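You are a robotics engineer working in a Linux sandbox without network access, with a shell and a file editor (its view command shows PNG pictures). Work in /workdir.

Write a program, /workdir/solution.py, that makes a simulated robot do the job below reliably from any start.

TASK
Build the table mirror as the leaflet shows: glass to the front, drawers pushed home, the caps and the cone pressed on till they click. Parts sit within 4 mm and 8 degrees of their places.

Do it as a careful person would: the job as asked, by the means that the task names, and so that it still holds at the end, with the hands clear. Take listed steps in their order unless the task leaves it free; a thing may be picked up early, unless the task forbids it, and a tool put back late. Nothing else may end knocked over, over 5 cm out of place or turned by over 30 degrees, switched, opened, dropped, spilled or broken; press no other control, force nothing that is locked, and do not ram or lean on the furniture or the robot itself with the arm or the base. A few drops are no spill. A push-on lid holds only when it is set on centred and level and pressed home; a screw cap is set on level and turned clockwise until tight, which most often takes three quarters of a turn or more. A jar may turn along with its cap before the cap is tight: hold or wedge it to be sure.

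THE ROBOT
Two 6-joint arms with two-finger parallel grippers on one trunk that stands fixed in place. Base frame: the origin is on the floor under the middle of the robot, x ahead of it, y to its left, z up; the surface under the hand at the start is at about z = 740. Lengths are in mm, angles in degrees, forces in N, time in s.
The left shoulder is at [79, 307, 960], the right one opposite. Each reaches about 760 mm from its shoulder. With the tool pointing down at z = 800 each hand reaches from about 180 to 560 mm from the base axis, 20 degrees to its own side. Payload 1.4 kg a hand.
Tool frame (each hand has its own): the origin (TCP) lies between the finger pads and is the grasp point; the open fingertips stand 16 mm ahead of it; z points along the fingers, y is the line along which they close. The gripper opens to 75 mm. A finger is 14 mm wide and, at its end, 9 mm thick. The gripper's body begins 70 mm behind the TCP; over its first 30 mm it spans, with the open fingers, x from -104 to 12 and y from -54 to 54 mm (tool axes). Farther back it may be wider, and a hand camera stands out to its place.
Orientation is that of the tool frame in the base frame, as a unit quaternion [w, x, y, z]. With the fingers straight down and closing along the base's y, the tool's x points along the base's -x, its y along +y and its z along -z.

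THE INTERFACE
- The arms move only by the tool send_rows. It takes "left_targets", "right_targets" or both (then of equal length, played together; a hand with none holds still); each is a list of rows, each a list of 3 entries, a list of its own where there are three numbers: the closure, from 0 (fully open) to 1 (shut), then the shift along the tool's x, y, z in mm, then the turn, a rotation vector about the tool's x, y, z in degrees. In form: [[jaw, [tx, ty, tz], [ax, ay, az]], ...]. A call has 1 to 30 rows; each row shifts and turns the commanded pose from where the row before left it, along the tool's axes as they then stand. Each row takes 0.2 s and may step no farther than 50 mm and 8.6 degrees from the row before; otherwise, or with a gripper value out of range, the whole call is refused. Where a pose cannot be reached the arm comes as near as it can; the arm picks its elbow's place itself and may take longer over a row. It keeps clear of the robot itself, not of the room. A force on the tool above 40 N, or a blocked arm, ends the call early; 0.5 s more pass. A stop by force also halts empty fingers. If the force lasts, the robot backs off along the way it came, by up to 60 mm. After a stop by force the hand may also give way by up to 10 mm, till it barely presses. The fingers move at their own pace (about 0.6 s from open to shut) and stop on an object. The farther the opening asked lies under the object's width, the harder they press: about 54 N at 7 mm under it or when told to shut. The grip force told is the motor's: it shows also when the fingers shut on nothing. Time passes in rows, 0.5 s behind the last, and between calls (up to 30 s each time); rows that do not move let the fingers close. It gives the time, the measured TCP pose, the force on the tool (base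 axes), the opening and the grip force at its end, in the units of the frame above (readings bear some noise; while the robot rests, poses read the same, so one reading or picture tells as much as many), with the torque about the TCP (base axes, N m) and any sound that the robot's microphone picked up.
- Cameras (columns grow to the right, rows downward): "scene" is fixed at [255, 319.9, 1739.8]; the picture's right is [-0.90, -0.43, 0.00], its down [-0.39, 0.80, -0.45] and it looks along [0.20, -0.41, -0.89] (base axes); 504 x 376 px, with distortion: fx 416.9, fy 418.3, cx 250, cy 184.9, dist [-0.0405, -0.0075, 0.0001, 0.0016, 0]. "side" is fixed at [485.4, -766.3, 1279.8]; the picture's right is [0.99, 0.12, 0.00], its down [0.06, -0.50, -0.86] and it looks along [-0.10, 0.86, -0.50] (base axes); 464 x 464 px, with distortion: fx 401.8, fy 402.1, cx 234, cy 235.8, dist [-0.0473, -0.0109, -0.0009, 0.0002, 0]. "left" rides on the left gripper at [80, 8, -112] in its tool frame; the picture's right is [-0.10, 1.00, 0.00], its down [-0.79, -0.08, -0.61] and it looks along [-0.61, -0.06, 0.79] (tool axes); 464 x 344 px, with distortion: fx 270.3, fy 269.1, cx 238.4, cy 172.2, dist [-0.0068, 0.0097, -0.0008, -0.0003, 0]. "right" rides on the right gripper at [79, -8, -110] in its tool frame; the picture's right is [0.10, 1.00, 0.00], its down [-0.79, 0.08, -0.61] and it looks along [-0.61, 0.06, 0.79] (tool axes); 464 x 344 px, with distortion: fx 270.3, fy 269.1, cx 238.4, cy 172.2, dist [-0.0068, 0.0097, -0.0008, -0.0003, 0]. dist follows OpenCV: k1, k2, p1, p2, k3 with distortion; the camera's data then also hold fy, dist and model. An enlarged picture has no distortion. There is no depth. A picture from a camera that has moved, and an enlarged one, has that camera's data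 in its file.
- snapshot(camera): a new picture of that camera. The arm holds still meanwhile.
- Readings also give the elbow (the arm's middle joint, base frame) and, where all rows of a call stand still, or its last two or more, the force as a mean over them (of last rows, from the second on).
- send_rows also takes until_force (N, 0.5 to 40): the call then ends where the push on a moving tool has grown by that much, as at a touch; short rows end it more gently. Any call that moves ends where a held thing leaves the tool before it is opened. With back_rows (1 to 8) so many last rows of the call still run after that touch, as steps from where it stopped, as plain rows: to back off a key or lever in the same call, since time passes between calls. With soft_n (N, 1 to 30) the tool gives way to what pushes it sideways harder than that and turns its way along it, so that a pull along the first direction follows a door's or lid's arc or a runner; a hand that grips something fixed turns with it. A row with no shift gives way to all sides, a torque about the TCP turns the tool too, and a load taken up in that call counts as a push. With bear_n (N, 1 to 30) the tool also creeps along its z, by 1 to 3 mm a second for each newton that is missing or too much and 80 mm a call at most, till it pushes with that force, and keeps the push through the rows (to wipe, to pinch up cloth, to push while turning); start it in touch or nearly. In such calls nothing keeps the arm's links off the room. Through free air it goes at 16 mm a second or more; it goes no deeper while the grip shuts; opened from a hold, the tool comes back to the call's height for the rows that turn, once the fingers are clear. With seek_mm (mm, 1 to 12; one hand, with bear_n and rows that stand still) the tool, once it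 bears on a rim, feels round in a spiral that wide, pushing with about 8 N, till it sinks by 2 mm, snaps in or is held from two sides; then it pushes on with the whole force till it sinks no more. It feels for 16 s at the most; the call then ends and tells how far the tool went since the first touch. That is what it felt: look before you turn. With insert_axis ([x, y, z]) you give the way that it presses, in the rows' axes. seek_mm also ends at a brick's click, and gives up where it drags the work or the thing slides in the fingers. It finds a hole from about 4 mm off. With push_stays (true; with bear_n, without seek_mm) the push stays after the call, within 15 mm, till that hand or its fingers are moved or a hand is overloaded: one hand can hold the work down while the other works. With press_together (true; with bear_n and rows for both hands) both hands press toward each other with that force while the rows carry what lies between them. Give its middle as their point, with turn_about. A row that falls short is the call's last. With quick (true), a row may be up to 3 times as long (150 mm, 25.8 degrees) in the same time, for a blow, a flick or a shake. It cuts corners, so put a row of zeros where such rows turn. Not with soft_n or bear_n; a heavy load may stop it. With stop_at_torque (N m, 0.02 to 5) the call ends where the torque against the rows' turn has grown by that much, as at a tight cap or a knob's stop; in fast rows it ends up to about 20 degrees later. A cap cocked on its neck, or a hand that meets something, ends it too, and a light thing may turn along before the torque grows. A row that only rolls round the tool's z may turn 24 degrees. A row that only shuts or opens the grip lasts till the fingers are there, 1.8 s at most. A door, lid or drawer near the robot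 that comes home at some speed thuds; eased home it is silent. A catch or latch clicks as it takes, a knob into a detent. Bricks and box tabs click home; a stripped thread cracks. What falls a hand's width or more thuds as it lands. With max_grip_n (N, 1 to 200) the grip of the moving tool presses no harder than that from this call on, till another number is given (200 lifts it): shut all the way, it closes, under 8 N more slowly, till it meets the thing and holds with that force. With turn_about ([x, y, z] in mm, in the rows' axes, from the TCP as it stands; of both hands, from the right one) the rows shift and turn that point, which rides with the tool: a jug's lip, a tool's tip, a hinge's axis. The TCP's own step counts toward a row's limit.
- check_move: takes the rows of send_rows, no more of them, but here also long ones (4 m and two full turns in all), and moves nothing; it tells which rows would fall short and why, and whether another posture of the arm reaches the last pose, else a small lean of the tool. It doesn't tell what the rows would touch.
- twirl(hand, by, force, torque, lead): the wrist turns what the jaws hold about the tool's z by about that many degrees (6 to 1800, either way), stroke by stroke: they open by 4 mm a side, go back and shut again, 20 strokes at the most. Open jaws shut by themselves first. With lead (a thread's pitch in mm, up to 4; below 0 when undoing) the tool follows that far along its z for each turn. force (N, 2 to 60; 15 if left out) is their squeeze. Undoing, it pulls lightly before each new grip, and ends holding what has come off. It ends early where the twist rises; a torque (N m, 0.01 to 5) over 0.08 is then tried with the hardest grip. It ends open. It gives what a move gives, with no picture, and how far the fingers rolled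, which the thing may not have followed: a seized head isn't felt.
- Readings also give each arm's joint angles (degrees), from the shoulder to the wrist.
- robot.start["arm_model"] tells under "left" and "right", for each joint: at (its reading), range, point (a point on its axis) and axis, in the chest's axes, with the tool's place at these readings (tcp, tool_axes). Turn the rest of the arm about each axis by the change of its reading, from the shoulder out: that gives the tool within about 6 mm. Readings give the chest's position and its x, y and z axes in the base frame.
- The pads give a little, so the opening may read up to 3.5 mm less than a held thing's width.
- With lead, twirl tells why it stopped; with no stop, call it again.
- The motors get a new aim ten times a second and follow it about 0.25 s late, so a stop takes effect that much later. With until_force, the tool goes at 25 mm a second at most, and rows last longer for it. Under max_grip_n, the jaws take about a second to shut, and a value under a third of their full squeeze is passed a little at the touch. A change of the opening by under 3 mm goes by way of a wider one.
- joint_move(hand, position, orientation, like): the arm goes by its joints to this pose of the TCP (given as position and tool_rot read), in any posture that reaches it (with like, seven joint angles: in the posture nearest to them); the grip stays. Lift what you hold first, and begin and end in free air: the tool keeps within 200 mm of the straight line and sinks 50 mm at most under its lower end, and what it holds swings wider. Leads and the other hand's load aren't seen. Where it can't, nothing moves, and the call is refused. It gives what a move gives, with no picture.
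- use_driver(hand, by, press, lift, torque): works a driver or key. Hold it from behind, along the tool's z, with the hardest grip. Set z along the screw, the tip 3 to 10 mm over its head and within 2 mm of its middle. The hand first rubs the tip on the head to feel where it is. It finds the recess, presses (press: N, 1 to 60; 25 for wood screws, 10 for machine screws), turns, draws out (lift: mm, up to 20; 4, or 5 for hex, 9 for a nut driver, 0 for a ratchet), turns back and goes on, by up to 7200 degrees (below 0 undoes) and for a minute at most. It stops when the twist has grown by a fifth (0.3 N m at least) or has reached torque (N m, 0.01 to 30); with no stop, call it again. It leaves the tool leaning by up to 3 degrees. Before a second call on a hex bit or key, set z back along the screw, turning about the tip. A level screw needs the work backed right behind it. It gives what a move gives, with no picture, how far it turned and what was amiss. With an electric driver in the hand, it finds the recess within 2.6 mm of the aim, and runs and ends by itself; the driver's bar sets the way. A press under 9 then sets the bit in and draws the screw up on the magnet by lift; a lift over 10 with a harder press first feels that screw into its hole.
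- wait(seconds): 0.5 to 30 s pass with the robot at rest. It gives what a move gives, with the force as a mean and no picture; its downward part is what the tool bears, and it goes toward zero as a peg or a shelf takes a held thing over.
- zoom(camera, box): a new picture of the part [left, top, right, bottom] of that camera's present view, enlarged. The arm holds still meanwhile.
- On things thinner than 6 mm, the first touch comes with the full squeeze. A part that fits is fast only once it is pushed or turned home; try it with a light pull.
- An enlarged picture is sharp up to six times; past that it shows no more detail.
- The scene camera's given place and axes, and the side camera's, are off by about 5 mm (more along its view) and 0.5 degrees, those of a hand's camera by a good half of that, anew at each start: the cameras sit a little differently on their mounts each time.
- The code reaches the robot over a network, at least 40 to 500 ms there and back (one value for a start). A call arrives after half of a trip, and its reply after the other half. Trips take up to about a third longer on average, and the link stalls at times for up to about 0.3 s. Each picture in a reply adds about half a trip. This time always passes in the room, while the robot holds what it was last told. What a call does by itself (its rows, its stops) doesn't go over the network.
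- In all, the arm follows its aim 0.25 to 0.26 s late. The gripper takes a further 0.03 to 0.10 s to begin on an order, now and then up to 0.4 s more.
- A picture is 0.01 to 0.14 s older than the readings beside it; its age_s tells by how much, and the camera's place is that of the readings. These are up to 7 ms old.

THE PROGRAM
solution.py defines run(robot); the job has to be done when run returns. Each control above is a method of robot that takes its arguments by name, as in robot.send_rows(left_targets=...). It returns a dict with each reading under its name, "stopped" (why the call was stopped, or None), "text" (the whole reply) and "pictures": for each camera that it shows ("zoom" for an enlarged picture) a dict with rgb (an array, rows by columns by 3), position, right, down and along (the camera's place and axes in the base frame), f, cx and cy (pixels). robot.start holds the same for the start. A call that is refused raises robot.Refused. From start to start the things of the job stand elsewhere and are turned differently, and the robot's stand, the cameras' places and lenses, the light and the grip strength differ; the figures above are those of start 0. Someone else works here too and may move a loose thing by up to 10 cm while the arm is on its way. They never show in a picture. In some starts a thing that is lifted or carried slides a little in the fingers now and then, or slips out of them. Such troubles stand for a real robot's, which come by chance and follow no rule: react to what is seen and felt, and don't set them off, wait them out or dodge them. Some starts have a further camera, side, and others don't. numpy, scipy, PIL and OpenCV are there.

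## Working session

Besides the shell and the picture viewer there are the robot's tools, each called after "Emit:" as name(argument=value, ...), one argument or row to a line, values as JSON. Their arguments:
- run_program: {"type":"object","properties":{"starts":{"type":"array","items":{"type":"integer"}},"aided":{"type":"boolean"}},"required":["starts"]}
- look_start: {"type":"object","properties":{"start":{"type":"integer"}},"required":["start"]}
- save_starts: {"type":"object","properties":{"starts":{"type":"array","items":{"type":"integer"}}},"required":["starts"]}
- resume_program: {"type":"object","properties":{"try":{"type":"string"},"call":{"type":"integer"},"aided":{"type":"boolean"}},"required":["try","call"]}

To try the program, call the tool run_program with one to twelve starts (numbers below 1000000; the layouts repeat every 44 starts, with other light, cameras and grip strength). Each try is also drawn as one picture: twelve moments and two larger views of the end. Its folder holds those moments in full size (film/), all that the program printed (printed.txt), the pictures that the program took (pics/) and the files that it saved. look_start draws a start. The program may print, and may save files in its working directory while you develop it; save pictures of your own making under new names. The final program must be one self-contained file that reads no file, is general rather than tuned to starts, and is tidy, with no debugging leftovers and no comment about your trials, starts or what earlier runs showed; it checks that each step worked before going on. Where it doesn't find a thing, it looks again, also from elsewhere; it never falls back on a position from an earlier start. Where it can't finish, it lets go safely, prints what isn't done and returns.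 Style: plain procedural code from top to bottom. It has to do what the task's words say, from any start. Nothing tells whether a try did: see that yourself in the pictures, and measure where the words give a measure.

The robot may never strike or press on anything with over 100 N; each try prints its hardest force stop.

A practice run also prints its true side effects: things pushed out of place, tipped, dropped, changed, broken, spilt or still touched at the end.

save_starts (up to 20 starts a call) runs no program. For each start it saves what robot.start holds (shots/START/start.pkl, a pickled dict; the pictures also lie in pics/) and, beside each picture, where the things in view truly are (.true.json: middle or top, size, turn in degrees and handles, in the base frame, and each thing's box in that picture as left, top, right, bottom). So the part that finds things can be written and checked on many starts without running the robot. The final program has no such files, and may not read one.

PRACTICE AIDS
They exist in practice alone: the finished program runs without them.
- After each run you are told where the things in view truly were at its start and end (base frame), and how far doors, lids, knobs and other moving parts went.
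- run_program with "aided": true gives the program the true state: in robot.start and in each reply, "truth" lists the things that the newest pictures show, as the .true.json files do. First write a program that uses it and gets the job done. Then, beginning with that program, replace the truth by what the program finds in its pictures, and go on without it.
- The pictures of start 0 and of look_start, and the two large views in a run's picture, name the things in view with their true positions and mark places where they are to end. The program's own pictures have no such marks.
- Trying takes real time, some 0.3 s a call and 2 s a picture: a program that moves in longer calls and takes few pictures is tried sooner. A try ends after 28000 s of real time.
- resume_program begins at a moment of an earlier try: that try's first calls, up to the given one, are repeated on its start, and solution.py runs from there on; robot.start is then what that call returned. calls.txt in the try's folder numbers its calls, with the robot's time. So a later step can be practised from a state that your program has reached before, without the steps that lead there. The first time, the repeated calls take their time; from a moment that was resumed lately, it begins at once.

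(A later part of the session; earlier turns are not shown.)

```bash
cd /workdir && cat src/plan.py src/parts.py
```

```text
from move import *


# ---------------------------------------------------------------- choosing hand, grip and place

DRAWER_OUT = 42.0     # how far a drawer still stands out when the fingers let go of it
CLEAR = 7.0           # how far before its seat's mouth a part is lined up
DEPTH = {'drawer': DRAWER_LENGTH - DRAWER_OUT, 'cone': 7.2, 'dish': 4.0, 'post': 22.0, 'mirror': FORK_DEPTH, 'cap': CAP_DEPTH}


def grip(at, heading, pitch, width, cost, seats=True, back=48):
    """A way to hold a part, with the pads' middle at a point of it; the hand stands back so far to look."""
    return {'G': tool_down(at, heading, pitch) @ pose((0, 0, -3)), 'pitch': pitch, 'width': width, 'cost': cost,
            'seats': seats, 'back': pose((0, 0, -back))}


def grips_of(kind):
    if kind == 'chest':
        return [grip(at + (68,), heading, pitch, 22.4, abs(pitch - 10) / 30 + (heading % 180 == 0) * 0.6)
                for at in SOCKETS for heading in (0, 90, 180, 270) for pitch in (-12, 0, 12, 24, 36)]
    if kind == 'drawer':
        return ([grip((0, 4 + pitch / 4, 21), 90, pitch, 58, abs(pitch - 30) / 20 + max(21 - pitch, 0) / 3, back=72 - pitch / 3)
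                 for pitch in range(-6, 45, 6)]
                + [grip((0, y, 17), heading, pitch, 58, abs(pitch - 15) / 30 + abs(y - 45) / 60, False)
                   for y in (18, 45, 72) for heading in (90, -90) for pitch in (-12, 0, 15, 30, 40)]
                + [grip(at, heading + turn, pitch, 3, 3, False) for turn in (0, 180) for pitch in (0, 15, 30, 40)
                   for at, heading in (((0, 88.5, 24), 0), ((-27.5, 45, 24), 90), ((27.5, 45, 24), 90))])
    if kind == 'post':
        return [grip((0, 0, 66), heading, pitch, 13.8, abs(pitch - 24) / 20 + heading / 900)
                for heading in (0, 90) for pitch in (0, 12, 24, 36, 48)]
    if kind == 'mirror':
        return [grip(rot((0, side * angle, 0)) @ (0, 0, 46), 90 + 90 * side, pitch, 9.8, abs(angle) / 40 + (pitch < 0) * 0.5)
                for side in (-1, 1) for pitch, angle in ((-30, 0), (-30, -25), (-15, 0), (0, 0), (15, 0), (30, 0), (30, 25),
                                                         (45, 20), (45, 40), (56, 40))]
    height, width = {'dish': (19.5, 44.2), 'cone': (16, 23.8), 'cap': (15.5, 26.6)}[kind]
    return [grip((0, 0, height), 0, pitch, width, abs(pitch - 12) / 25) for pitch in (-12, -5, 3, 12, 22, 30, 37, 44)]


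GRIPS = {kind_of(name): grips_of(kind_of(name)) for name in PARTS}


def twins(name):
    """The turns of a part that leave it the same."""
    step = 15 if kind_of(name) in ROUND else 180 if kind_of(name) == 'post' else 360
    return np.array([pose(turn=(0, 0, yaw)) for yaw in range(0, 360, step)])


def pick_turns(name):
    """The turns in which a part may be taken, with their costs: the mirror and the small parts may rock into the grip."""
    leans = np.array({'mirror': (0, 5, 9, 12, 15), 'cone': (0, -10, 10), 'cap': (0, -10, 10)}.get(kind_of(name), (0,)))
    turns = np.array([twin @ pose(turn=(lean, 0, 0)) for lean in leans for twin in twins(name)])
    return turns, np.repeat((leans / 6) ** 2, len(twins(name)))


def lift_of(name, T):
    """The shift that frees a part at pose T."""
    return T[..., :3, 2] * 22 if name == 'mirror' else UP * (27 if kind_of(name) == 'post' else 20)


def opening(name, way):
    return min(75, way['width'] + (38 if name == 'mirror' else 20))


def along(T, shift):
    out = np.array(T)
    out[..., :3, 3] += shift
    return out


def reach_cost(hand, poses):
    """Cost of coming near the joints' limits or the trunk, and of a stretched arm, which is unsteady."""
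    joints = [joints_for(hand, T) for T in poses]
    margin = np.min([margin_of(q) for q in joints], axis=0)
    stretch = np.maximum(44 - np.minimum(joints[0][..., 2], joints[1][..., 2]), 0)
    corners = np.array([ARM[hand]['mount'][:, 3], (12, -54, -67, 1), (12, 54, -67, 1), (12, 0, 0, 1)]).T
    room = np.min([np.maximum(T[..., 0, :] @ corners - (192, 176, 176, 176), T[..., 2, :] @ corners - 873).min(axis=-1)
                   for T in poses], axis=0)
    cost = (np.maximum(14 - margin, 0) ** 2 + np.maximum(14 - room, 0) ** 2 + 1.5 * stretch ** 2) / 40
    return np.where((margin > 0) & (room > 0), cost, np.inf)


def stops_of(part, way, shift):
    """Tool poses at a part's pose (or poses): holding it, with it shifted clear, and standing back from it."""
    T = part @ way['G']
    return T, along(T, shift), T @ way['back']


def room_cost(room):
    return np.inf if room < 2.5 else max(14 - room, 0) ** 2 / 25


def out_of_sight(hand, T, spot, but):
    """Whether another thing stands between the spot and the camera of the hand at T."""
    eye = apply(T, ARM[hand]['mount'][:3, 3])
    return any(hidden_by(shape, at, eye, spot[None], grow)[0] for shape, at, grow in screens(but, 4.0))


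def pick_room(hand, name, way, part):
    stops = stops_of(part, way, lift_of(name, part))
    room = min(min(room_round(hand_at(hand, T, gap), [name]), arm_room(hand, T), trunk_room(hand, T),
                   over_ground(hand_at(hand, T, 0)[2:]) - 6)
               for T, gap in zip(stops + stops[:1], (opening(name, way), way['width'], opening(name, way), way['width'])))
    return min(room, 6) if out_of_sight(hand, stops[2], stops[0][:3, 3], [name]) else room


def place_room(hand, name, way, part, shift, onto):
    stops, shape = stops_of(part, way, shift), shape_of(name)
    hands = [hand_at(hand, T, min(75, way['width'] + 10)) for T in stops]
    room = min(min(room_round(pieces[2:], [name]), arm_room(hand, T, [name]), trunk_room(hand, T), over_ground(pieces[2:]) - 6,
                   room_round(pieces[:2], [name] + onto), room_round(pieces[:2], [name]) + 7 * bool(onto))
               for T, pieces in zip(stops, hands))
    room = min(room, room_round([(shape, part), (shape, along(part, shift))], [name, *onto, *(SEATED if onto else ())]))
    screened = onto and out_of_sight(hand, stops[1], part[:3, 3] + shift, [name, 'chest', 'post 1', 'post 2'])
    return min(room, 4) if screened else room


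def reach_table(name, parts, shift, ways):
    """Cost of reaching each pose of a part with each hand and grip."""
    return np.array([[reach_cost(hand, stops_of(parts, way, shift)) for way in ways] for hand in SIDE])


def plan_carry(name, goals, costs, shift, onto=(), then=None):
    """The best hand, grip, turn to take the part in and goal to bring it to (along -shift), or None.

    then gives a further cost for a goal; it is asked only about the promising ones.
    After troubles, chance has a say, so that the same one is not met again.
    """
    in_hand = HELD.get('name') == name
    ways = [way for way in ([HELD['way']] if in_hand else GRIPS[kind_of(name)]) if way['seats'] or not onto]
    if not ways:
        return None
    if in_hand:
        turns, taking = [np.eye(4)], np.array([[[0.0 if hand == HELD['hand'] else np.inf]] for hand in SIDE])
    else:
        turns, turn_costs = pick_turns(name)
        starts = PLACE[name] @ turns
        taking = reach_table(name, starts, lift_of(name, starts), ways) + turn_costs + [[way['cost']] for way in ways]
        taking += np.random.default_rng(JOB['troubles']).random(taking.shape) * min(JOB['troubles'], 3)
    leaving = reach_table(name, goals, shift, ways) + costs
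    checked, asked = set(), []
    while len(checked) < 400:
        total = taking.min(axis=2) + leaving.min(axis=2)
        h, w = np.unravel_index(total.argmin(), total.shape)
        hand, i, j = list(SIDE)[h], taking[h, w].argmin(), leaving[h, w].argmin()
        if np.isinf(total[h, w]):
            break
        if not in_hand and ('take', h, w, i) not in checked:
            checked.add(('take', h, w, i))
            taking[h, w, i] += room_cost(pick_room(hand, name, ways[w], starts[i]))
        elif ('leave', h, w, j) not in checked:
            checked.add(('leave', h, w, j))
            leaving[h, w, j] += room_cost(place_room(hand, name, ways[w], goals[j], shift, list(onto)))
        elif then and j not in asked:
            asked.append(j)
            further = max(then(goals[j]) - costs[j] - 1.5, 0)
            leaving[:, :, alike(goals, goals[j], 0.1, 35)] += min(further, 5)
            leaving[:, :, j] += max(further - 5, 0)
            if len(asked) == 15:
                leaving[:, :, np.setdiff1d(np.arange(len(goals)), asked)] = np.inf
        else:
            return {'hand': hand, 'way': ways[w], 'turn': turns[i], 'goal': goals[j], 'cost': total[h, w]}
    return None


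def free_room(name, poses, but=(), outline_pts=None):
    """How far a part at each pose would lie from the other things; below 0 where it is off the board."""
    cell, corner, board = 3.0, np.array([-420.0, -330.0]), inv(PLACE['board'])
    free = np.ones((220, 280), np.uint8)
    for other in PLACE:
        if other not in ('board', name, *but):
            pts = (apply(board @ PLACE[other], shape_of(other)['corners'])[:, :2] - corner) / cell
            cv2.fillConvexPoly(free, cv2.convexHull(pts.round().astype(np.int32)), 0)
    distance = np.minimum(cv2.distanceTransform(free, cv2.DIST_L2, 5), 300) * cell
    own = shape_of(name)['probes'] if outline_pts is None else outline_pts
    own = own[np.unique(np.round(own[:, :2] / 12), axis=0, return_index=True)[1]]
    pts = ((board @ poses)[:, :2] @ np.c_[own, np.ones(len(own))].T).transpose(0, 2, 1)
    i, j = np.clip((pts - corner) / cell, 0, (279, 219)).round().astype(int).transpose(2, 0, 1)
    off_board = (np.abs(pts) > (294, 144)).any(axis=(1, 2))
    return np.where(off_board & (outline_pts is None), -1, distance[j, i].min(axis=1))


def board_poses(step, yaws):
    spots = box(np.arange(-270, 271, step), np.arange(-120, 121, step), (0,))
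    return PLACE['board'] @ np.array([pose(p, (0, 0, yaw)) for p in spots for yaw in yaws])


LANE = box(np.linspace(-110, 110, 20), np.linspace(-175, 55, 20), (0,))     # what the work needs round the chest


def lane_of(chest):
    return apply(chest, LANE)


def entry_of(name, seat):
    """Where the hand lets go of a part that goes to this seat, and the shift that has it clear of the seat."""
    clear = DEPTH[kind_of(name)] + CLEAR
    return (seat @ pose((0, -DRAWER_OUT - BAY_SUNK, 3)), FRONT * clear) if name in DRAWERS else (seat, UP * clear)


def work_costs(chests):
    """Cost of reaching all the open seats for each pose of the chest."""
    total = 0
    for name in [name for name in PARTS[1:] if name not in SEATED and name in PLACE]:
        ways = [way for way in GRIPS[kind_of(name)] if way['seats']]
        turns, turn_costs = pick_turns(name)
        starts = PLACE[name] @ turns
        taking = (reach_table(name, starts, lift_of(name, starts), ways) + turn_costs).min(axis=2)
        if kind_of(name) not in STAND_SEATS:
            taking = np.minimum(taking, 5)
        entry, shift = entry_of(name, seats_of(name)[-name.endswith('2')])
        goals = chests[:, None] @ entry @ twins(name)[::1 + (kind_of(name) in ROUND)]
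        leaving = reach_table(name, goals, chests[:, None, :3, :3] @ shift, ways).min(axis=3)
        total = total + np.minimum((leaving + (taking + [way['cost'] for way in ways])[:, :, None]).min(axis=(0, 1)), 60)
    return total


def askew(poses):
    """Cost of facing away from the robot."""
    return 3 * (1 + poses[:, 1, 0]) + 25 * np.maximum(poses[:, 1, 0] + 0.45, 0)


def chest_costs(poses):
    """How ill each pose of the chest suits the work: all seats should be in easy reach, with room in front."""
    room = free_room('chest', poses, ['dish', *SEATED])
    by_drawers = free_room('chest', poses, [name for name in PLACE if name not in DRAWERS or name in SEATED])
    lane = free_room('chest', poses, ['dish', *DRAWERS, *SEATED], LANE)
    in_front = sum(free_room('chest', poses, [n for n in PLACE if n != name or n in SEATED], LANE) < 3 for name in DRAWERS)
    costs = np.where(room < 5, np.inf, np.maximum(22 - room, 0) ** 2 / 40 + np.maximum(45 - by_drawers, 0) ** 2 / 100
                     + (lane < 3) * 5 + 2 * in_front ** 2 + askew(poses))
    chosen = np.argsort(costs)[:min(500, np.isfinite(costs).sum())]
    work = np.full(len(poses), np.inf)
    work[chosen] = work_costs(poses[chosen])
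    return costs + work


def whereabouts(name):
    return tool_pose(HELD['hand'])[:3, 3] if HELD.get('name') == name else middle_of(*thing(name))


def spare_poses(name, avoid=None):
    """Free poses for putting a part by, on the board or in the stand, with their costs."""
    kind = kind_of(name)
    if kind in STAND_SEATS:
        poses = np.array([PLACE['stand'] @ seat for seat in STAND_SEATS[kind] if 'stand' in PLACE]).reshape(-1, 4, 4)
        room = np.array([room_round([(shape_of(name), T)], [name, 'stand']) for T in poses])
    else:
        poses = board_poses(30, (0,) if kind in ROUND else range(0, 360, 30))
        room = free_room(name, poses, SEATED if name == 'chest' else ())
    middles = poses @ np.r_[shape_of(name)['middle'], 1]
    costs = np.maximum(30 - room, 0) ** 2 / 100 + np.linalg.norm(middles[:, :3] - whereabouts(name), axis=1) / 150
    if avoid is not None and kind not in STAND_SEATS:
        distance = np.linalg.norm(middles[:, None, :2] - avoid[None, :, :2], axis=2).min(axis=1)
        costs += np.clip(shape_of(name)['radius'] + 10 - distance, 0, 40) / 2
    keep = room > 8
    return (poses[keep][:, None] @ twins(name)).reshape(-1, 4, 4), np.repeat(costs[keep], len(twins(name)))


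def plan_detour(name, goals, costs, shift, onto=()):
    """A plan to put the part by where it can be taken again for one of the goals."""
    poses, spare_costs = spare_poses(name)
    if not len(poses):
        return None
    ways = [way for way in GRIPS[kind_of(name)] if way['seats'] or not onto]
    onward = (reach_table(name, goals, shift, ways) + costs).min(axis=2) + [way['cost'] for way in ways]
    onward = (reach_table(name, poses, lift_of(name, poses), ways) + onward[:, :, None]).min(axis=(0, 1))
    if kind_of(name) in ROUND:
        onward = np.repeat(onward.reshape(-1, len(twins(name))).min(axis=1), len(twins(name)))

    def then(spot):
        places, held = dict(PLACE), dict(HELD)
        PLACE[name] = spot
        HELD.clear()
        plan = plan_carry(name, goals, costs, shift, onto)
        PLACE.pop(name)
        PLACE.update(places)
        HELD.update(held)
        return plan['cost'] + spare_costs[np.abs(poses - spot).sum(axis=(1, 2)).argmin()] if plan else np.inf

    return plan_carry(name, poses, spare_costs + onward, 20 * UP, then=then)
from shape import *


# ---------------------------------------------------------------- the parts and the gripper
# Each part's origin is the middle of its foot (a drawer's: of its front's foot; the mirror's: its centre),
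# with x to the right and y to the back as seen from its front.

TABLE_Z, FELT_Z = 740.0, 748.0
UP, FRONT = np.array([0, 0, 1.0]), np.array([0, -1.0, 0])
CHEST_TOP, BAY_FLOOR, BAY_PITCH, BAY_SUNK = 52.3, 12.1, 64.0, 4.0
SOCKETS, RING, PEG = [(-74.1, 26.5), (74.1, 26.5)], (-40.1, -18.8), (50.1, -21.7)
POST_HEIGHT, FORK_DEPTH, TAB_HALF, CAP_DEPTH, DRAWER_LENGTH = 107.0, 32.0, 10.4, 9.0, 90.0
DRAWERS = {'green drawer': -BAY_PITCH, 'pink drawer': 0.0, 'purple drawer': BAY_PITCH}


def square(at, half, zs):
    return box((at[0] - half, at[0] + half), (at[1] - half, at[1] + half), zs)


def chest_shape():
    solids = [(box((-98, 98), (-50, 50), (9, CHEST_TOP)), 'white'),
              (turned([(3.8, CHEST_TOP), (3.8, CHEST_TOP + 7.2)], PEG, 12), 'white')]
    solids += [(square(at, 11.2, (CHEST_TOP, 74.2)), 'gold') for at in SOCKETS]
    lines = [(quad((x - 30.15, x + 30.15), (-50,), (11.9, 49.6)), FRONT) for x in DRAWERS.values()]
    lines += [(square(at, 8.5, (74.2,))[[0, 1, 3, 2]], UP) for at in SOCKETS]
    outward = circle(1, 0, n=32)
    for radius, facing in ((25.2, outward), (22.9, -outward)):
        lines += [(circle(radius, CHEST_TOP + 4, RING, 32), UP), (circle(radius, CHEST_TOP, RING, 32), facing)]
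    return dict(make_shape(solids, lines), feet=9.0)


def drawer_shape(colour):
    tray = np.vstack([box((-28.9, 28.9), (3, 87), (0, 31.2)), box((-28, 28), (DRAWER_LENGTH,), (2.5, 31.2))])
    return make_shape([(box((-29, 29), (0, 3), (0, 34)), colour), (tray, colour),
                       (along_y(turned([(6.5, -13), (6.5, -6.7)], n=16), 17), 'gold'),
                       (along_y(turned([(3.4, -6.7), (3.4, 0)], n=12), 17), 'gold')],
                      [(quad((-26, 26), (3.3, DRAWER_LENGTH - 3), (31.2,)), UP), (box((-29, 29), (0,), (3,)), FRONT)],
                      skin_step=4)


def post_shape():
    fork = POST_HEIGHT - FORK_DEPTH
    tines = [np.vstack([box((-6.9, 6.9), (s * 3.1, s * 6.9), (fork, POST_HEIGHT - 3)),
                        box((-6.9, 6.9), (s * 5.7, s * 6.9), (POST_HEIGHT,))]) for s in (-1, 1)]
    return make_shape([(p, 'gold') for p in [square((0, 0), 6.9, (0, fork))] + tines], step=1.0, skin_step=3)


def mirror_shape():
    tabs = [(box((s * 55, s * 80.5), (-2.35, 2.35), (-TAB_HALF, TAB_HALF)), 'rose') for s in (-1, 1)]
    shape = make_shape([(along_y(turned([(56.6, -4.9), (56.6, 4.9)], n=48)), 'rose')] + tabs,
                       [(along_y(circle(51.1, -4.9, n=48)), FRONT)], skin_step=3)
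    glass = (shape['skin'][:, 1] < -4.8) & (np.hypot(shape['skin'][:, 0], shape['skin'][:, 2]) < 52)
    shape['skin_colour'][glass] = ''
    return shape


def stand_shape():
    solids = [(box((-83.7, 83.7), (-62, 62), (0, 3.5)), 'white')]
    for s in (-1, 1):
        xs = (s * 74.2 - 7.8, s * 74.2 + 7.8)
        solids += [(square((s * 40, -45), 13, (3.5, 21.6)), 'wood'), (box(xs, (32.2, 57.8), (3.5, 52)), 'wood'),
                   (box(xs, (32.2, 40.9), (52, 66)), 'wood'), (box(xs, (49.1, 57.8), (52, 66)), 'wood')]
    return make_shape(solids, [(square((s * 40, -45), 9, (21.6,))[[0, 1, 3, 2]], UP) for s in (-1, 1)])


def finger_shape(side):
    """A finger whose pad lies in y = 0; only its outline is trusted."""
    rings = [box((a, b), (0, side * y), (z,)) for z, a, b, y in (
        (14.6, -2.5, 5, 2.8), (12, -6.9, 7, 2.8), (-4, -19.5, 7.7, 4.4), (-24, -31.4, 8.6, 9.6), (-48, -48, 10, 18.9),
        (-68, -66, 11, 21))]
    heel = box((-102, 11), (0, side * 21), (-68, -52))
    shape = make_shape([(np.vstack(pair), 'black') for pair in zip(rings, rings[1:])] + [(heel, '')], step=1.0)
    near_tip = shape['edge'][:, 2] > -44
    shape.update({key: shape[key][near_tip] for key in ('edge', 'way', 'n1', 'n2', 'length')})
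    shape['sharp'] = np.zeros(near_tip.sum(), bool)
    return shape


def finger_hull(side):
    """The space that a finger keeps for itself: it touches things as if its hollow back were filled."""
    return make_shape([(np.vstack([box((-8, 7), (0, side * 8), (15,)), box((-100, 11), (0, side * 21), (-68, -57))]), '')],
                      step=4, skin_step=30)


def all_shapes():
    shapes = {name: drawer_shape(name.split()[0]) for name in DRAWERS}
    shapes.update(
        chest=chest_shape(), post=post_shape(), mirror=mirror_shape(), stand=stand_shape(),
        board=make_shape([(box((-296.8, 296.8), (-146.8, 146.8), (-0.1, 0)), 'felt')], step=3, skin_step=15),
        cap=make_shape([(turned([(13.2, 0), (13.4, 12), (11.4, 17.5), (8.3, 20.2), (2, 22)]), 'white')], step=1, skin_step=2),
        cone=make_shape([(turned([(11.9, 0), (11.95, 8.8), (2.2, 49.2)]), 'yellow')], step=1, skin_step=2),
        dish=make_shape([(turned([(22.05, 0.1), (22.05, 15.8)], n=32), 'blue')], [(circle(19, 15.8, n=32), UP)], 1, 3),
        palm=make_shape([(box((-104, 9), (-54, 54), (-100, -68)), ''), (square((-44, 0), 30, (-205, -100)), '')],
                        step=5, skin_step=30),
        bracket=make_shape([(box((-14, 85), (-14, 14), (-132, -120)), '')], step=5, skin_step=30),
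        camera=make_shape([(square((0, 0), 13, (-26, 0)), '')], step=5),
        fingers=(finger_shape(1), finger_shape(-1)), hulls=(finger_hull(1), finger_hull(-1)),
        trunk=make_shape([(box((-150, 160), (-430, 430), (800, 860)), '')]
                         + [(turned([(48, 860), (48, 1010)], (60, y), 12), '') for y in (-300, 300)], step=200, skin_step=500))
    return shapes


SHAPES = all_shapes()


ROUND = ('dish', 'cone', 'cap')
SEATS = {'cone': [pose(PEG + (CHEST_TOP,))], 'dish': [pose(RING + (CHEST_TOP,))],
         'post': [pose(at + (CHEST_TOP,)) for at in SOCKETS],
         'mirror': [pose((0, SOCKETS[0][1], CHEST_TOP + POST_HEIGHT - FORK_DEPTH + TAB_HALF))],
         'cap': [pose(at + (CHEST_TOP + POST_HEIGHT - CAP_DEPTH,)) for at in SOCKETS],
         **{name: [pose((x, BAY_SUNK - 50, BAY_FLOOR))] for name, x in DRAWERS.items()}}
STAND_SEATS = {'mirror': [pose((0, 45, 64))], 'post': [pose((x, -45, 3.5)) for x in (-40, 40)]}
# colour, width and height of the patch that gives a thing away, and the step between the yaws to try
SEARCHED = {'chest': ('white', 100, 45, 15), 'stand': ('white', 110, 4, 15), 'drawer': (None, 60, 18, 15),
            'dish': ('blue', 40, 9, 360), 'cone': ('yellow', 22, 18, 360), 'cap': ('white', 24, 13, 360)}


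def kind_of(name):
    return name.rstrip(' 12').split()[-1]


def shape_of(name):
    return SHAPES[name.rstrip(' 12')]


def seats_of(name):
    """Where on the chest a part belongs."""
    return SEATS[name.rstrip(' 12')]


def gripper_at(T, gap, fingers='fingers'):
    """The two fingers and the palm as (shape, pose)."""
    return [(SHAPES[fingers][0], T @ pose((0, gap / 2, 0))), (SHAPES[fingers][1], T @ pose((0, -gap / 2, 0))),
            (SHAPES['palm'], T)]
```

```bash
cd /workdir && cat src/see.py src/find.py
```

```text
from shape import *
from scipy.linalg import block_diag


# ---------------------------------------------------------------- pictures and outline matching

def make_view(pic):
    """A picture without distortion, as a view."""
    rgb = np.ascontiguousarray(pic['rgb'])
    K = np.array([[pic['f'], 0, pic['cx']], [0, pic.get('fy', pic['f']), pic['cy']], [0, 0, 1.0]])
    if pic.get('dist') is not None:
        maps = cv2.initUndistortRectifyMap(K, np.array(pic['dist'], float), None, K, rgb.shape[1::-1], cv2.CV_32F)
        rgb = cv2.remap(rgb, *maps, cv2.INTER_LINEAR, borderMode=cv2.BORDER_REPLICATE)
    u, _, vt = np.linalg.svd(np.c_[pic['right'], pic['down'], pic['along']])
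    told = shifted(np.eye(4), pic['position'])
    told[:3, :3] = u @ vt
    return view_of(rgb, K, told)


def view_of(rgb, K, told):
    """A picture with its camera and its gradients."""
    tone = cv2.GaussianBlur(np.log(rgb.astype(np.float32) + 25), (0, 0), 0.8)
    tone = 2.0 * tone - tone.mean(axis=2, keepdims=True)
    gx, gy = (cv2.Sobel(tone, cv2.CV_32F, *d, scale=1 / 8) for d in ((1, 0), (0, 1)))
    floor = max(0.006, 2.5 * float(np.median(np.sqrt((gx * gx + gy * gy).mean(axis=2)))))
    return {'rgb': rgb, 'K': K, 'told': told, 'cam': told, 'gx': gx, 'gy': gy, 'floor': floor,
            'size': np.array(rgb.shape[1::-1])}


def project(view, pts):
    c = apply(inv(view['cam']), pts)
    depth = np.maximum(c[..., 2], 1.0)
    return c[..., :2] / depth[..., None] * np.diag(view['K'])[:2] + view['K'][:2, 2], depth


def at_height(view, uv, z):
    """Where the rays through the pixels meet a level plane."""
    rays = np.c_[(uv - view['K'][:2, 2]) / np.diag(view['K'])[:2], np.ones(len(uv))] @ view['cam'][:3, :3].T
    eye = view['cam'][:3, 3]
    return eye + rays * ((z - eye[2]) / np.minimum(rays[:, 2], -0.05))[:, None]


def in_picture(view, uv, border=3):
    return ((uv >= border) & (uv <= view['size'] - 1 - border)).all(axis=-1)


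def unhidden(view, pts, own, others):
    eye = view['cam'][:3, 3]
    keep = np.arange(len(pts))
    for (shape, T), grow in [(o, -0.25) for o in own] + [(o[:2], o[2]) for o in others]:
        keep = keep[~hidden_by(shape, T, eye, pts[keep], grow)]
    return keep


def outline(view, things, others=(), spacing=4.0, border=3):
    """Points on the edges of (shape, pose) things that the view shows: place, direction, weight, thing."""
    parts = []
    for k, (shape, T) in enumerate(things):
        sight = unit(apply(inv(T), view['cam'][:3, 3]) - shape['edge'])
        a, b = np.sum(sight * shape['n1'], axis=1), np.sum(sight * shape['n2'], axis=1)
        rim = a * b < 0
        i = np.flatnonzero(rim | (shape['sharp'] & (np.minimum(a, b) > 0.1)))
        pts, way = apply(T, shape['edge'][i]), shape['way'][i] @ T[:3, :3].T
        uv, depth = project(view, pts)
        span = np.linalg.norm(project(view, pts + way)[0] - uv, axis=1) * shape['length'][i]
        span[~in_picture(view, uv, border) | (depth < 20)] = 0
        chosen = np.diff(np.cumsum(np.minimum(span / spacing, 1)) // 1, prepend=0) > 0
        weight = np.where(rim[i], 1.0, 0.5) * np.clip(span / spacing, 1, 3)
        parts.append(np.c_[pts, way, weight, np.full(len(i), k)][chosen])
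    rows = np.vstack(parts)
    rows = rows[unhidden(view, rows[:, :3], things, others)]
    return rows[:, :3], rows[:, 3:6], rows[:, 6], rows[:, 7].astype(int)


def edge_normals(view, pts, way):
    uv = project(view, pts)[0]
    t = unit(project(view, pts + 0.1 * way)[0] - uv)
    return uv, np.c_[-t[:, 1], t[:, 0]]


def edge_strength(view, gx, gy, nx, ny):
    """How clearly there is an edge across the normal, and the raw gradient."""
    across = np.sqrt(np.mean((gx * nx + gy * ny) ** 2, axis=-1))
    along = np.sqrt(np.mean((gy * nx - gx * ny) ** 2, axis=-1))
    g = np.maximum(across - 1.5 * along, 0)
    return g / (g + 2 * view['floor']), across


def edges_near(view, uv, normal, reach):
    """Offsets (px) and strengths of the edges met along each normal."""
    steps = np.arange(-reach - 1, reach + 2, dtype=np.float32)
    side = np.c_[normal[:, 1], -normal[:, 0]]
    gx = gy = 0
    for s in (-1.5, 0, 1.5):
        at = ((uv + s * side)[:, None] + steps[None, :, None] * normal[:, None]).astype(np.float32)
        gx = gx + cv2.remap(view['gx'], at, None, cv2.INTER_LINEAR) / 3
        gy = gy + cv2.remap(view['gy'], at, None, cv2.INTER_LINEAR) / 3
    strength, g = edge_strength(view, gx, gy, normal[:, 0, None, None], normal[:, 1, None, None])
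    a, b, c = g[:, :-2], g[:, 1:-1], g[:, 2:]
    peak = (b > a) & (b >= c) & (strength[:, 1:-1] > 0.2)
    offset = steps[1:-1] + np.where(peak, 0.5 * (a - c) / np.minimum(a - 2 * b + c, -1e-9), 0)
    return offset, np.where(peak, strength[:, 1:-1], 0)


def best_edges(offset, strength, expected, sigma):
    like = strength ** 2 * np.exp(-0.5 * ((offset - expected[:, None]) / sigma[:, None]) ** 2)
    i, j = np.arange(len(like)), like.argmax(axis=1)
    return offset[i, j], strength[i, j], like[i, j]


def pixel_slopes(view, pts, normal, pivot):
    """Pixels along the normals for each mm of shift and each degree of turn about the pivot."""
    R = view['cam'][:3, :3]
    c = (pts - view['cam'][:3, 3]) @ R
    n = normal * np.diag(view['K'])[:2]
    d = (np.c_[n, -np.sum(n * c[:, :2], axis=1) / c[:, 2]] / c[:, 2:]) @ R.T
    return np.c_[d, np.radians(np.cross(pts - pivot, d))]


def motion(x, pivot):
    return pose(pivot + x[:3], x[3:]) @ pose(-pivot)


def as_vector(M, pivot):
    return np.r_[apply(M, pivot) - pivot, rotvec(M)]


def adjust(views, bodies, slacks, others, pivot, cov, start=None, blur=(3, 2, 1.4, 1.1)):
    """Lay the edges of bodies, each a list of (shape, pose) things, on those in the views of one camera.

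    The bodies share one motion about the pivot (covariance cov: the camera's error), and each has one of
    its own about its middle (covariances slacks); start holds first guesses of these motions.
    Gives the motions and their covariances, and each thing's amount of edges in view and matched share.
    """
    prior = block_diag(*[np.linalg.inv(c) for c in [cov] + list(slacks)])
    pivots = np.array([pivot] + [middle_of(*body[0]) for body in bodies])
    body_of = np.repeat(np.arange(len(bodies)), [len(body) for body in bodies]) + 1
    moves = list(start or [np.eye(4)] * len(pivots))
    info, share, amount = prior, np.zeros(len(body_of)), np.zeros(len(body_of))
    for sigma in blur:
        now = [thing for body, M in zip(bodies, moves[1:]) for thing in moved(moves[0] @ M, body)]
        centres = np.array([apply(M, p) for M, p in zip(moves, pivots)])
        rows = []
        for view in views:
            pts, way, weight, owner = outline(view, now, others)
            if len(pts):
                uv, normal = edge_normals(view, pts, way)
                J = np.zeros((len(pts), len(pivots), 6))
                J[:, 0] = pixel_slopes(view, pts, normal, centres[0])
                J[np.arange(len(pts)), body_of[owner]] = pixel_slopes(
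                    view, pts, normal, apply(moves[0], centres[body_of[owner]]))
                noise = np.hypot(0.9, 0.25 * view['K'][0, 0] / project(view, pts)[1])
                rows.append((J.reshape(len(pts), -1), weight, owner, noise)
                            + edges_near(view, uv, normal, int(3 * sigma * noise.max()) + 3))
        if not rows:
            break
        widest = max(row[4].shape[1] for row in rows)
        rows = [row[:4] + tuple(np.pad(a, ((0, 0), (0, widest - a.shape[1]))) for a in row[4:]) for row in rows]
        J, weight, owner, noise, offset, strength = (np.concatenate(x) for x in zip(*rows))
        x0 = np.concatenate([as_vector(M, p) for M, p in zip(moves, pivots)])
        x = np.zeros(len(x0))
        for _ in range(4):
            found, clear, like = best_edges(offset, strength, J @ x, sigma * noise)
            w = 0.25 * weight * like / noise ** 2
            info = prior + J.T @ (w[:, None] * J)
            x = np.linalg.solve(info, J.T @ (w * found) - prior @ x0)
        moves = [motion(d, p) @ M for d, p, M in zip(x.reshape(-1, 6), centres, moves)]
        fits = np.minimum(clear / 0.5, 1) * np.exp(-0.5 * ((found - J @ x) / (1.3 * noise)) ** 2)
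        amount = np.bincount(owner, weight, len(body_of))
        share = np.bincount(owner, weight * fits, len(body_of)) / np.maximum(amount, 1e-6)
    full = np.linalg.inv(info)
    return {'moves': moves, 'covs': [full[i:i + 6, i:i + 6] for i in range(0, len(full), 6)],
            'share': share, 'amount': amount}


def spread(*sigmas):
    return np.diag(np.square(np.array(sigmas, float)))


def cov_about(cov, T, point):
    """A covariance of motions in the frame T, as one in base axes about the point."""
    J = block_diag(T[:3, :3], T[:3, :3])
    J[:3, 3:] = np.radians(np.cross(T[:3, :3].T, point - T[:3, 3])).T
    return J @ cov @ J.T


EXACT = spread(*[0.001] * 6)


# ---------------------------------------------------------------- coarse search by edges and colours

# log(red / green), log(blue / green) and their spreads
COLOURS = {'white': (0.03, -0.05, 0.05, 0.06), 'felt': (-0.11, -0.16, 0.06, 0.07), 'gold': (0.21, -0.52, 0.12, 0.2),
           'yellow': (0.16, -0.72, 0.11, 0.2), 'blue': (-0.52, 0.28, 0.22, 0.14), 'green': (-0.5, -0.18, 0.16, 0.11),
           'pink': (0.52, 0.14, 0.2, 0.13), 'purple': (0.19, 0.46, 0.12, 0.22), 'rose': (0.3, 0.05, 0.12, 0.08),
           'wood': (0.18, -0.28, 0.08, 0.1), 'black': (0.0, 0.0, 0.12, 0.16)}
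DIRECTIONS = 8
LAYER = {name: DIRECTIONS + i for i, name in enumerate(COLOURS)}


def chroma(rgb):
    """log(red / green), log(blue / green) and the light; in the dark the cameras overstate the first two."""
    tone = np.log(cv2.GaussianBlur(rgb.astype(np.float32), (0, 0), 0.7) + 4)
    light = tone.max(axis=2)
    boost = 1 + 0.45 * np.clip(4.3 - light, 0, 1.3)
    return (tone[..., 0] - tone[..., 1]) / boost, (tone[..., 2] - tone[..., 1]) / boost, light


def colour_map(view, name):
    if 'chroma' not in view:
        view['chroma'] = chroma(view['rgb'])
    a, b, light = view['chroma']
    a0, b0, sa, sb = COLOURS[name]
    cast = view.get('cast', (0, 0))
    like = np.exp(-0.5 * (((a - a0 - cast[0]) / sa) ** 2 + ((b - b0 - cast[1]) / sb) ** 2) ** 2 / 3)
    if name == 'black':
        return np.maximum(like * np.clip((4.6 - light) / 0.4, 0, 1), light < 3.3).astype(np.float32)
    dark = (4.1 if name == 'white' else 3.5) - 0.6 * view.get('shaded', False)
    glare = 0.0 if name == 'felt' else 0.5 * (view['rgb'].min(axis=2) > 232)
    return np.maximum(like * np.clip((light - dark) / 0.4, 0, 1), glare).astype(np.float32)


def score_layers(view, soft, masked):
    """Edge strength by direction and likeness to each colour, softened; a rim and the mask say nothing."""
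    if 'layers' not in view:
        xx, xy, yy = ((a * b).mean(axis=2) for a, b in ((view['gx'],) * 2, (view['gx'], view['gy']), (view['gy'],) * 2))
        edges = []
        for a in np.arange(DIRECTIONS) * np.pi / DIRECTIONS:
            c, s = float(np.cos(a)), float(np.sin(a))
            across = np.maximum(xx * c * c + 2 * xy * c * s + yy * s * s, 0)
            g = np.maximum(np.sqrt(across) - 1.5 * np.sqrt(np.maximum(xx + yy - across, 0)), 0)
            edges.append(g * g / (g * g + 4 * view['floor'] ** 2))
        view['layers'] = {0: edges + [colour_map(view, name) for name in COLOURS]}
    if (soft, masked) not in view['layers']:
        disc = cv2.getStructuringElement(cv2.MORPH_ELLIPSE, (2 * int(soft * 0.7) + 1,) * 2)
        layers = [cv2.GaussianBlur(cv2.dilate(m, disc) if i < DIRECTIONS else m, (0, 0), 0.6 * soft)
                  for i, m in enumerate(view['layers'][0])]
        layers = np.pad(np.array(layers, np.float32), ((0, 0), (1, 1), (1, 1)), constant_values=0.3)
        if masked and 'mask' in view:
            layers[:, 1:-1, 1:-1][:, view['mask']] = 0.3
        view['layers'][soft, masked] = layers
    return view['layers'][soft, masked]


def skin_points(view, things, others, count, border=2):
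    """Up to count points on each thing's visible skin, with their colours' layers and their things."""
    rows = []
    for k, (shape, T) in enumerate(things):
        sight = unit(apply(inv(T), view['cam'][:3, 3]) - shape['skin'])
        pts = apply(T, shape['skin'])
        uv, depth = project(view, pts)
        facing = np.sum(sight * shape['skin_normal'], axis=1) > 0.2
        i = np.flatnonzero(facing & in_picture(view, uv, border) & (depth > 20))
        i = i[np.isin(shape['skin_colour'][i], list(LAYER))]
        for colour in np.unique(shape['skin_colour'][i]):
            j = i[shape['skin_colour'][i] == colour]
            j = j[::int(np.sqrt(len(i) * len(j)) / count) + 1]
            rows.append(np.c_[pts[j], np.full(len(j), LAYER[colour]), np.full(len(j), k)])
    rows = np.vstack(rows + [np.zeros((0, 5))])
    rows = rows[unhidden(view, rows[:, :3], things, others)]
    return rows[:, :3], rows[:, 3].astype(int), rows[:, 4].astype(int)


def search(view, things, others, pivot, cov, tries=3000, masked=True, keep=3):
    """The best few (score, motion) for the things, drawn at random with covariance cov.

    They are then improved step by step; with keep 0 the best draw is given as it is.
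    """
    rng = np.random.default_rng(1)
    root = np.linalg.cholesky(cov)
    pts, way, weight, _ = outline(view, things, others, 6.0, -30)
    skin, colour, _ = skin_points(view, things, others, 60, -30)
    if len(pts) < 6:
        return []
    thin, lean = slice(None, None, len(pts) // 260 + 1), slice(None, None, len(skin) // 140 + 1)
    pts, way, weight, skin, colour = pts[thin], way[thin], weight[thin], skin[lean], colour[lean]
    normal = edge_normals(view, pts, way)[1]
    layer = np.r_[np.round(np.arctan2(normal[:, 1], normal[:, 0]) / np.pi * DIRECTIONS).astype(int) % DIRECTIONS, colour]
    slopes = pixel_slopes(view, pts, normal, pivot) @ root
    sight = slopes.T @ slopes / len(pts)
    weight = np.r_[0.6 * weight / weight.sum(), np.full(len(skin), 0.4 / max(len(skin), 1))].astype(np.float32)
    pts = (np.vstack([pts, skin]) - pivot).astype(np.float32)
    back, (width, height), K = inv(view['cam']), view['size'], view['K'].astype(np.float32)

    def scores(z, soft):
        layers = score_layers(view, soft, masked)
        x = z @ root.T
        R = (back[:3, :3] @ Rotation.from_rotvec(np.radians(x[:, 3:])).as_matrix()).astype(np.float32)
        c = R @ pts.T + apply(back, pivot + x[:, :3]).astype(np.float32)[:, :, None]
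        depth = np.maximum(c[:, 2], 1)
        u = np.clip(c[:, 0] / depth * K[0, 0] + K[0, 2] + 1.5, 0, width + 1).astype(np.int32)
        v = np.clip(c[:, 1] / depth * K[1, 1] + K[1, 2] + 1.5, 0, height + 1).astype(np.int32)
        return layers[layer, v, u] @ weight - 0.003 * np.sum(z * z, axis=1)

    scatter = np.sqrt(np.trace(sight))
    soft = 6.0 if scatter > 16 else 3.0 if scatter > 5 else 1.5
    z = np.vstack([np.zeros((1, 6)), 1.2 * rng.standard_normal((tries, 6))])
    first = scores(z, soft)
    if not keep:
        return [(first.max(), motion(root @ z[first.argmax()], pivot))]
    z = z[np.argsort(-first)[:max(3, tries // 150)]]
    while soft >= 1.5:
        step = np.linalg.cholesky(np.linalg.inv(4 * np.eye(6) + sight / (0.6 * soft) ** 2))
        for shrink in (1.0, 1.0, 0.6, 0.35):
            trial = z[:, None] + shrink * rng.standard_normal((len(z), 30, 6)) @ step.T
            trial[:, 0] = z
            s = scores(trial.reshape(-1, 6), soft).reshape(len(z), -1)
            z, best = trial[np.arange(len(z)), s.argmax(axis=1)], s.max(axis=1)
        order = np.argsort(-best)[:max(3, len(z) * 2 // 3)]
        z, best, soft = z[order], best[order], soft / 2
    chosen = []
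    for i in range(len(z)):
        if all((z[i] - z[j]) @ sight @ (z[i] - z[j]) > 4 for j in chosen):
            chosen.append(i)
    return [(best[i], motion(root @ z[i], pivot)) for i in chosen[:keep]]


def colour_share(view, things, others):
    """How much of the things' visible skin has the colours that it should have."""
    pts, layer, _ = skin_points(view, things, others, 150)
    if len(pts) < 5:
        return 0.0
    u, v = np.round(project(view, pts)[0]).astype(int).T
    like = score_layers(view, 1.5, False)[layer, v + 1, u + 1]
    return float(np.average(like, weights=np.bincount(layer)[layer] ** -0.7))


def locate(views, body, others, cov, tries=1500, masked=True):
    """Search for a body round its supposed pose, first in the last view: its motion and how well it fits."""
    pivot = middle_of(*body[0])
    best = {'move': np.eye(4), 'cov': cov, 'share': 0.0, 'amount': 0.0, 'colour': 0.0, 'score': 0.0}
    for _, M in search(views[-1], body, others, pivot, cov, tries, masked):
        fit = adjust(views, [body], [cov], others, pivot, EXACT, [np.eye(4), M], (2, 1.4, 1.1))
        colour = colour_share(views[-1], moved(fit['moves'][1], body), others)
        share = fit['share'] @ fit['amount'] / max(fit['amount'].sum(), 1)
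        score = share * (0.3 + 0.7 * colour)
        if score > best['score']:
            best = {'move': fit['moves'][1], 'cov': fit['covs'][1], 'share': share, 'amount': fit['amount'].sum(),
                    'colour': colour, 'score': score}
    return best
from see import *
from parts import *


# ---------------------------------------------------------------- finding the parts in a view

PLACE, DOUBT = {}, {}      # pose and covariance of each thing that is found
SEATED = {}                # the parts that are on the chest, with their poses in its frame
PARTS = ['chest', 'mirror', 'post 1', 'post 2', *DRAWERS, 'dish', 'cone', 'cap 1', 'cap 2']
FOUND = 0.33               # least score of a fit that counts
TRUNK = (SHAPES['trunk'], np.eye(4))


def thing(name):
    return shape_of(name), PLACE[name]


def riders_of(name):
    """What moves along with a thing, as (shape, pose in its frame)."""
    return [(shape_of(n), T) for n, T in SEATED.items() if name == 'chest']


def screens(but=(), grow=1.5):
    """What may hide a thing, as (shape, pose, margin)."""
    return [thing(name) + (grow,) for name in PLACE if name != 'board' and name not in but]


def covered(view, things, grow):
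    """Mask of the pixels on the things' solids."""
    mask = np.zeros(view['rgb'].shape[:2], np.uint8)
    for shape, T in things:
        for solid in shape['solids']:
            uv, depth = project(view, apply(T, solid))
            if depth.min() > 10:
                cv2.fillConvexPoly(mask, cv2.convexHull(uv.round().astype(np.int32)), 1)
    return cv2.dilate(mask, np.ones((2 * grow + 1,) * 2, np.uint8)) > 0


def set_cast(view, pts):
    """Take the camera's colour cast from the felt that is seen at these points."""
    uv = project(view, pts)[0]
    u, v = uv[in_picture(view, uv)].round().astype(int).T
    a, b, light = (channel[v, u] for channel in chroma(view['rgb']))
    a, b = a - COLOURS['felt'][0], b - COLOURS['felt'][1]
    felt = (np.abs(a) < 0.11) & (np.abs(b) < 0.12) & (light > 3.7) & (light < 5.2)
    if felt.sum() > 30:
        view['cast'] = (float(np.median(a[felt])), float(np.median(b[felt])))


def felt_points():
    return apply(PLACE['board'], box(np.linspace(-280, 280, 40), np.linspace(-130, 130, 20), (0,)))


def find_board(view):
    """The pose of the rectangle that best matches the felt in the view, or None."""
    cell, n, middle = 5.0, 301, np.array([450.0, 0.0, FELT_Z])
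    grid = box((np.arange(n) - n // 2) * cell, (np.arange(n) - n // 2) * cell, (0,))
    felt, best = colour_map(view, 'felt') - 0.3, (-1.0, None)
    for yaw in np.arange(-135.0, -44.0, 3.0):
        T = pose(middle, (0, 0, yaw))
        at = project(view, apply(T, grid))[0].reshape(n, n, 2).astype(np.float32)
        fill = cv2.blur(cv2.remap(felt, at, None, cv2.INTER_LINEAR), (int(300 / cell), int(600 / cell)))
        best = max(best, (fill.max(), T @ pose(grid[fill.argmax()])), key=lambda b: b[0])
    fit = locate([view], [(SHAPES['board'], best[1])], [], spread(10, 10, 2, 0.3, 0.3, 2), 3000)
    return fit['move'] @ best[1] if best[0] > 0.1 and fit['score'] > 0.2 else None


def support(shape, T):
    """The pose let down on the felt or the table, and its doubt in height and tilt."""
    corners = apply(T, shape['corners'])
    over = (np.abs(apply(inv(PLACE['board']), corners)[:, :2]) - (300, 150)).max(axis=1)
    down = shifted(T, (0, 0, -corners[:, 2].min() + shape['feet'] * max(T[2, 2], 0)))
    if over.max() < 8 or over.min() > 0:
        return shifted(down, (0, 0, FELT_Z if over.min() < 0 else TABLE_Z)), (0.3, 0.4, 0.4)
    tilt = 0.6 * np.degrees(np.arctan(8 / np.ptp(shape['corners'][:, :2], axis=0).min() * 2))
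    return shifted(down, (0, 0, FELT_Z - 2)), (2.0, tilt, tilt)


def blobs(view, colour, size, height, count):
    """Where the most of a colour lies that no known thing accounts for, near the board."""
    like = colour_map(view, colour) * ~covered(view, [s[:2] for s in screens()], 1)
    if 'mask' in view:
        like *= ~view['mask']
    rows, cols = like.shape
    pixels = box(np.arange(cols), np.arange(rows), (0,))[:, :2]
    where = at_height(view, pixels, FELT_Z + height)
    local = apply(inv(PLACE['board']), where)
    near = (np.abs(local[:, :2]) < (WHITE_REACH if colour == 'white' else REACH)).all(axis=1)
    scale = view['K'][0, 0] / np.median(project(view, where[near])[1]) if near.any() else 1.0
    fine, coarse = (cv2.GaussianBlur(like, (0, 0), s * size * scale) for s in (0.3, 0.8))
    like = (fine - 0.8 * coarse) * near.reshape(cols, rows).T
    peaks = (like == cv2.dilate(like, np.ones((int(0.8 * size * scale) | 1,) * 2, np.uint8))) & (like > 0.06)
    peaks = np.flatnonzero(peaks.T)
    return where[peaks[np.argsort(-like.T.ravel()[peaks])[:count]]]


REACH, WHITE_REACH = (420, 330), (330, 215)


def guesses(view, name):
    """Poses, with covariances, in which a thing may stand."""
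    shape, kind = shape_of(name), kind_of(name)
    out = []
    if kind in STAND_SEATS:
        return [(PLACE['stand'] @ seat, spread(1.5, 1.5, 0.5, 2, 2, 2)) for seat in STAND_SEATS[kind] if 'stand' in PLACE]
    colour, size, height, step = SEARCHED[kind]
    for spot in blobs(view, colour or name.split()[0], size, height, 3 if step < 360 else 8):
        for yaw in np.arange(0, 360, step):
            T = pose(turn=(0, 0, yaw))
            T, (dz, *tilt) = support(shape, shifted(T, spot - apply(T, shape['middle'])))
            out.append((T, spread(0.15 * size + 2, 0.15 * size + 2, dz, *tilt, 0.4 * step if step < 360 else 0.01)))
    return out


def seek(view, name):
    """Search the whole view for a thing; gives its score, pose and covariance."""
    shape, others = shape_of(name), screens([name])
    body = [(shape, np.eye(4))] + riders_of(name)
    taken = [middle_of(*thing(other)) for other in PLACE if other not in (name, 'board', 'stand')]
    ranked = []
    for T, cov in guesses(view, name):
        if all(np.linalg.norm(middle_of(shape, T) - p) > 12 for p in taken):
            for score, M in search(view, moved(T, body), others, middle_of(shape, T), cov, 300, keep=0):
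                ranked.append((score, M @ T, cov))
    ranked.sort(key=lambda r: -r[0])
    best = (0.0, None, None)
    tried = []
    for _, T, cov in ranked:
        if len(tried) == 5 or any(np.less(gap_between(T, other), (8, 25)).all() for other in tried):
            continue
        tried.append(T)
        fit = locate([view], moved(T, body), others, cov, 600)
        best = max(best, (fit['score'], fit['move'] @ T, fit['cov']), key=lambda b: b[0])
    return best


def joined(tiles, pts, mm_per_px):
    """One view of the space round the points, upright to the board, from pictures of one fixed camera."""
    eye, middle = tiles[0]['cam'][:3, 3], (pts.min(axis=0) + pts.max(axis=0)) / 2
    along = unit(middle - eye)
    down = unit(np.cross(along, PLACE['board'][:3, 0]))
    cam = shifted(np.eye(4), eye)
    cam[:3, :3] = np.c_[np.cross(down, along), down, along]
    f = np.linalg.norm(middle - eye) / mm_per_px
    c = apply(inv(cam), pts)
    uv = f * c[:, :2] / c[:, 2:]
    K = np.array([[f, 0, -uv[:, 0].min()], [0, f, -uv[:, 1].min()], [0, 0, 1]])
    size = tuple(int(n) for n in np.ptp(uv, axis=0))
    total = weight = 0
    for tile in tiles:
        H = K @ cam[:3, :3].T @ tile['cam'][:3, :3] @ np.linalg.inv(tile['K'])
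        inset = [np.minimum(np.arange(n), np.arange(n)[::-1]) for n in tile['size'][::-1]]
        w = (np.minimum.outer(*inset).clip(0, 25) * (tile['K'][0, 0] / f) ** 6).astype(np.float32)
        w = cv2.warpPerspective(w, H, size)[..., None] + 1e-12
        total = total + w * cv2.warpPerspective(tile['rgb'], H, size, flags=cv2.INTER_CUBIC, borderMode=cv2.BORDER_REPLICATE)
        weight = weight + w
    return view_of((total / weight).astype(np.uint8), K, cam)
```

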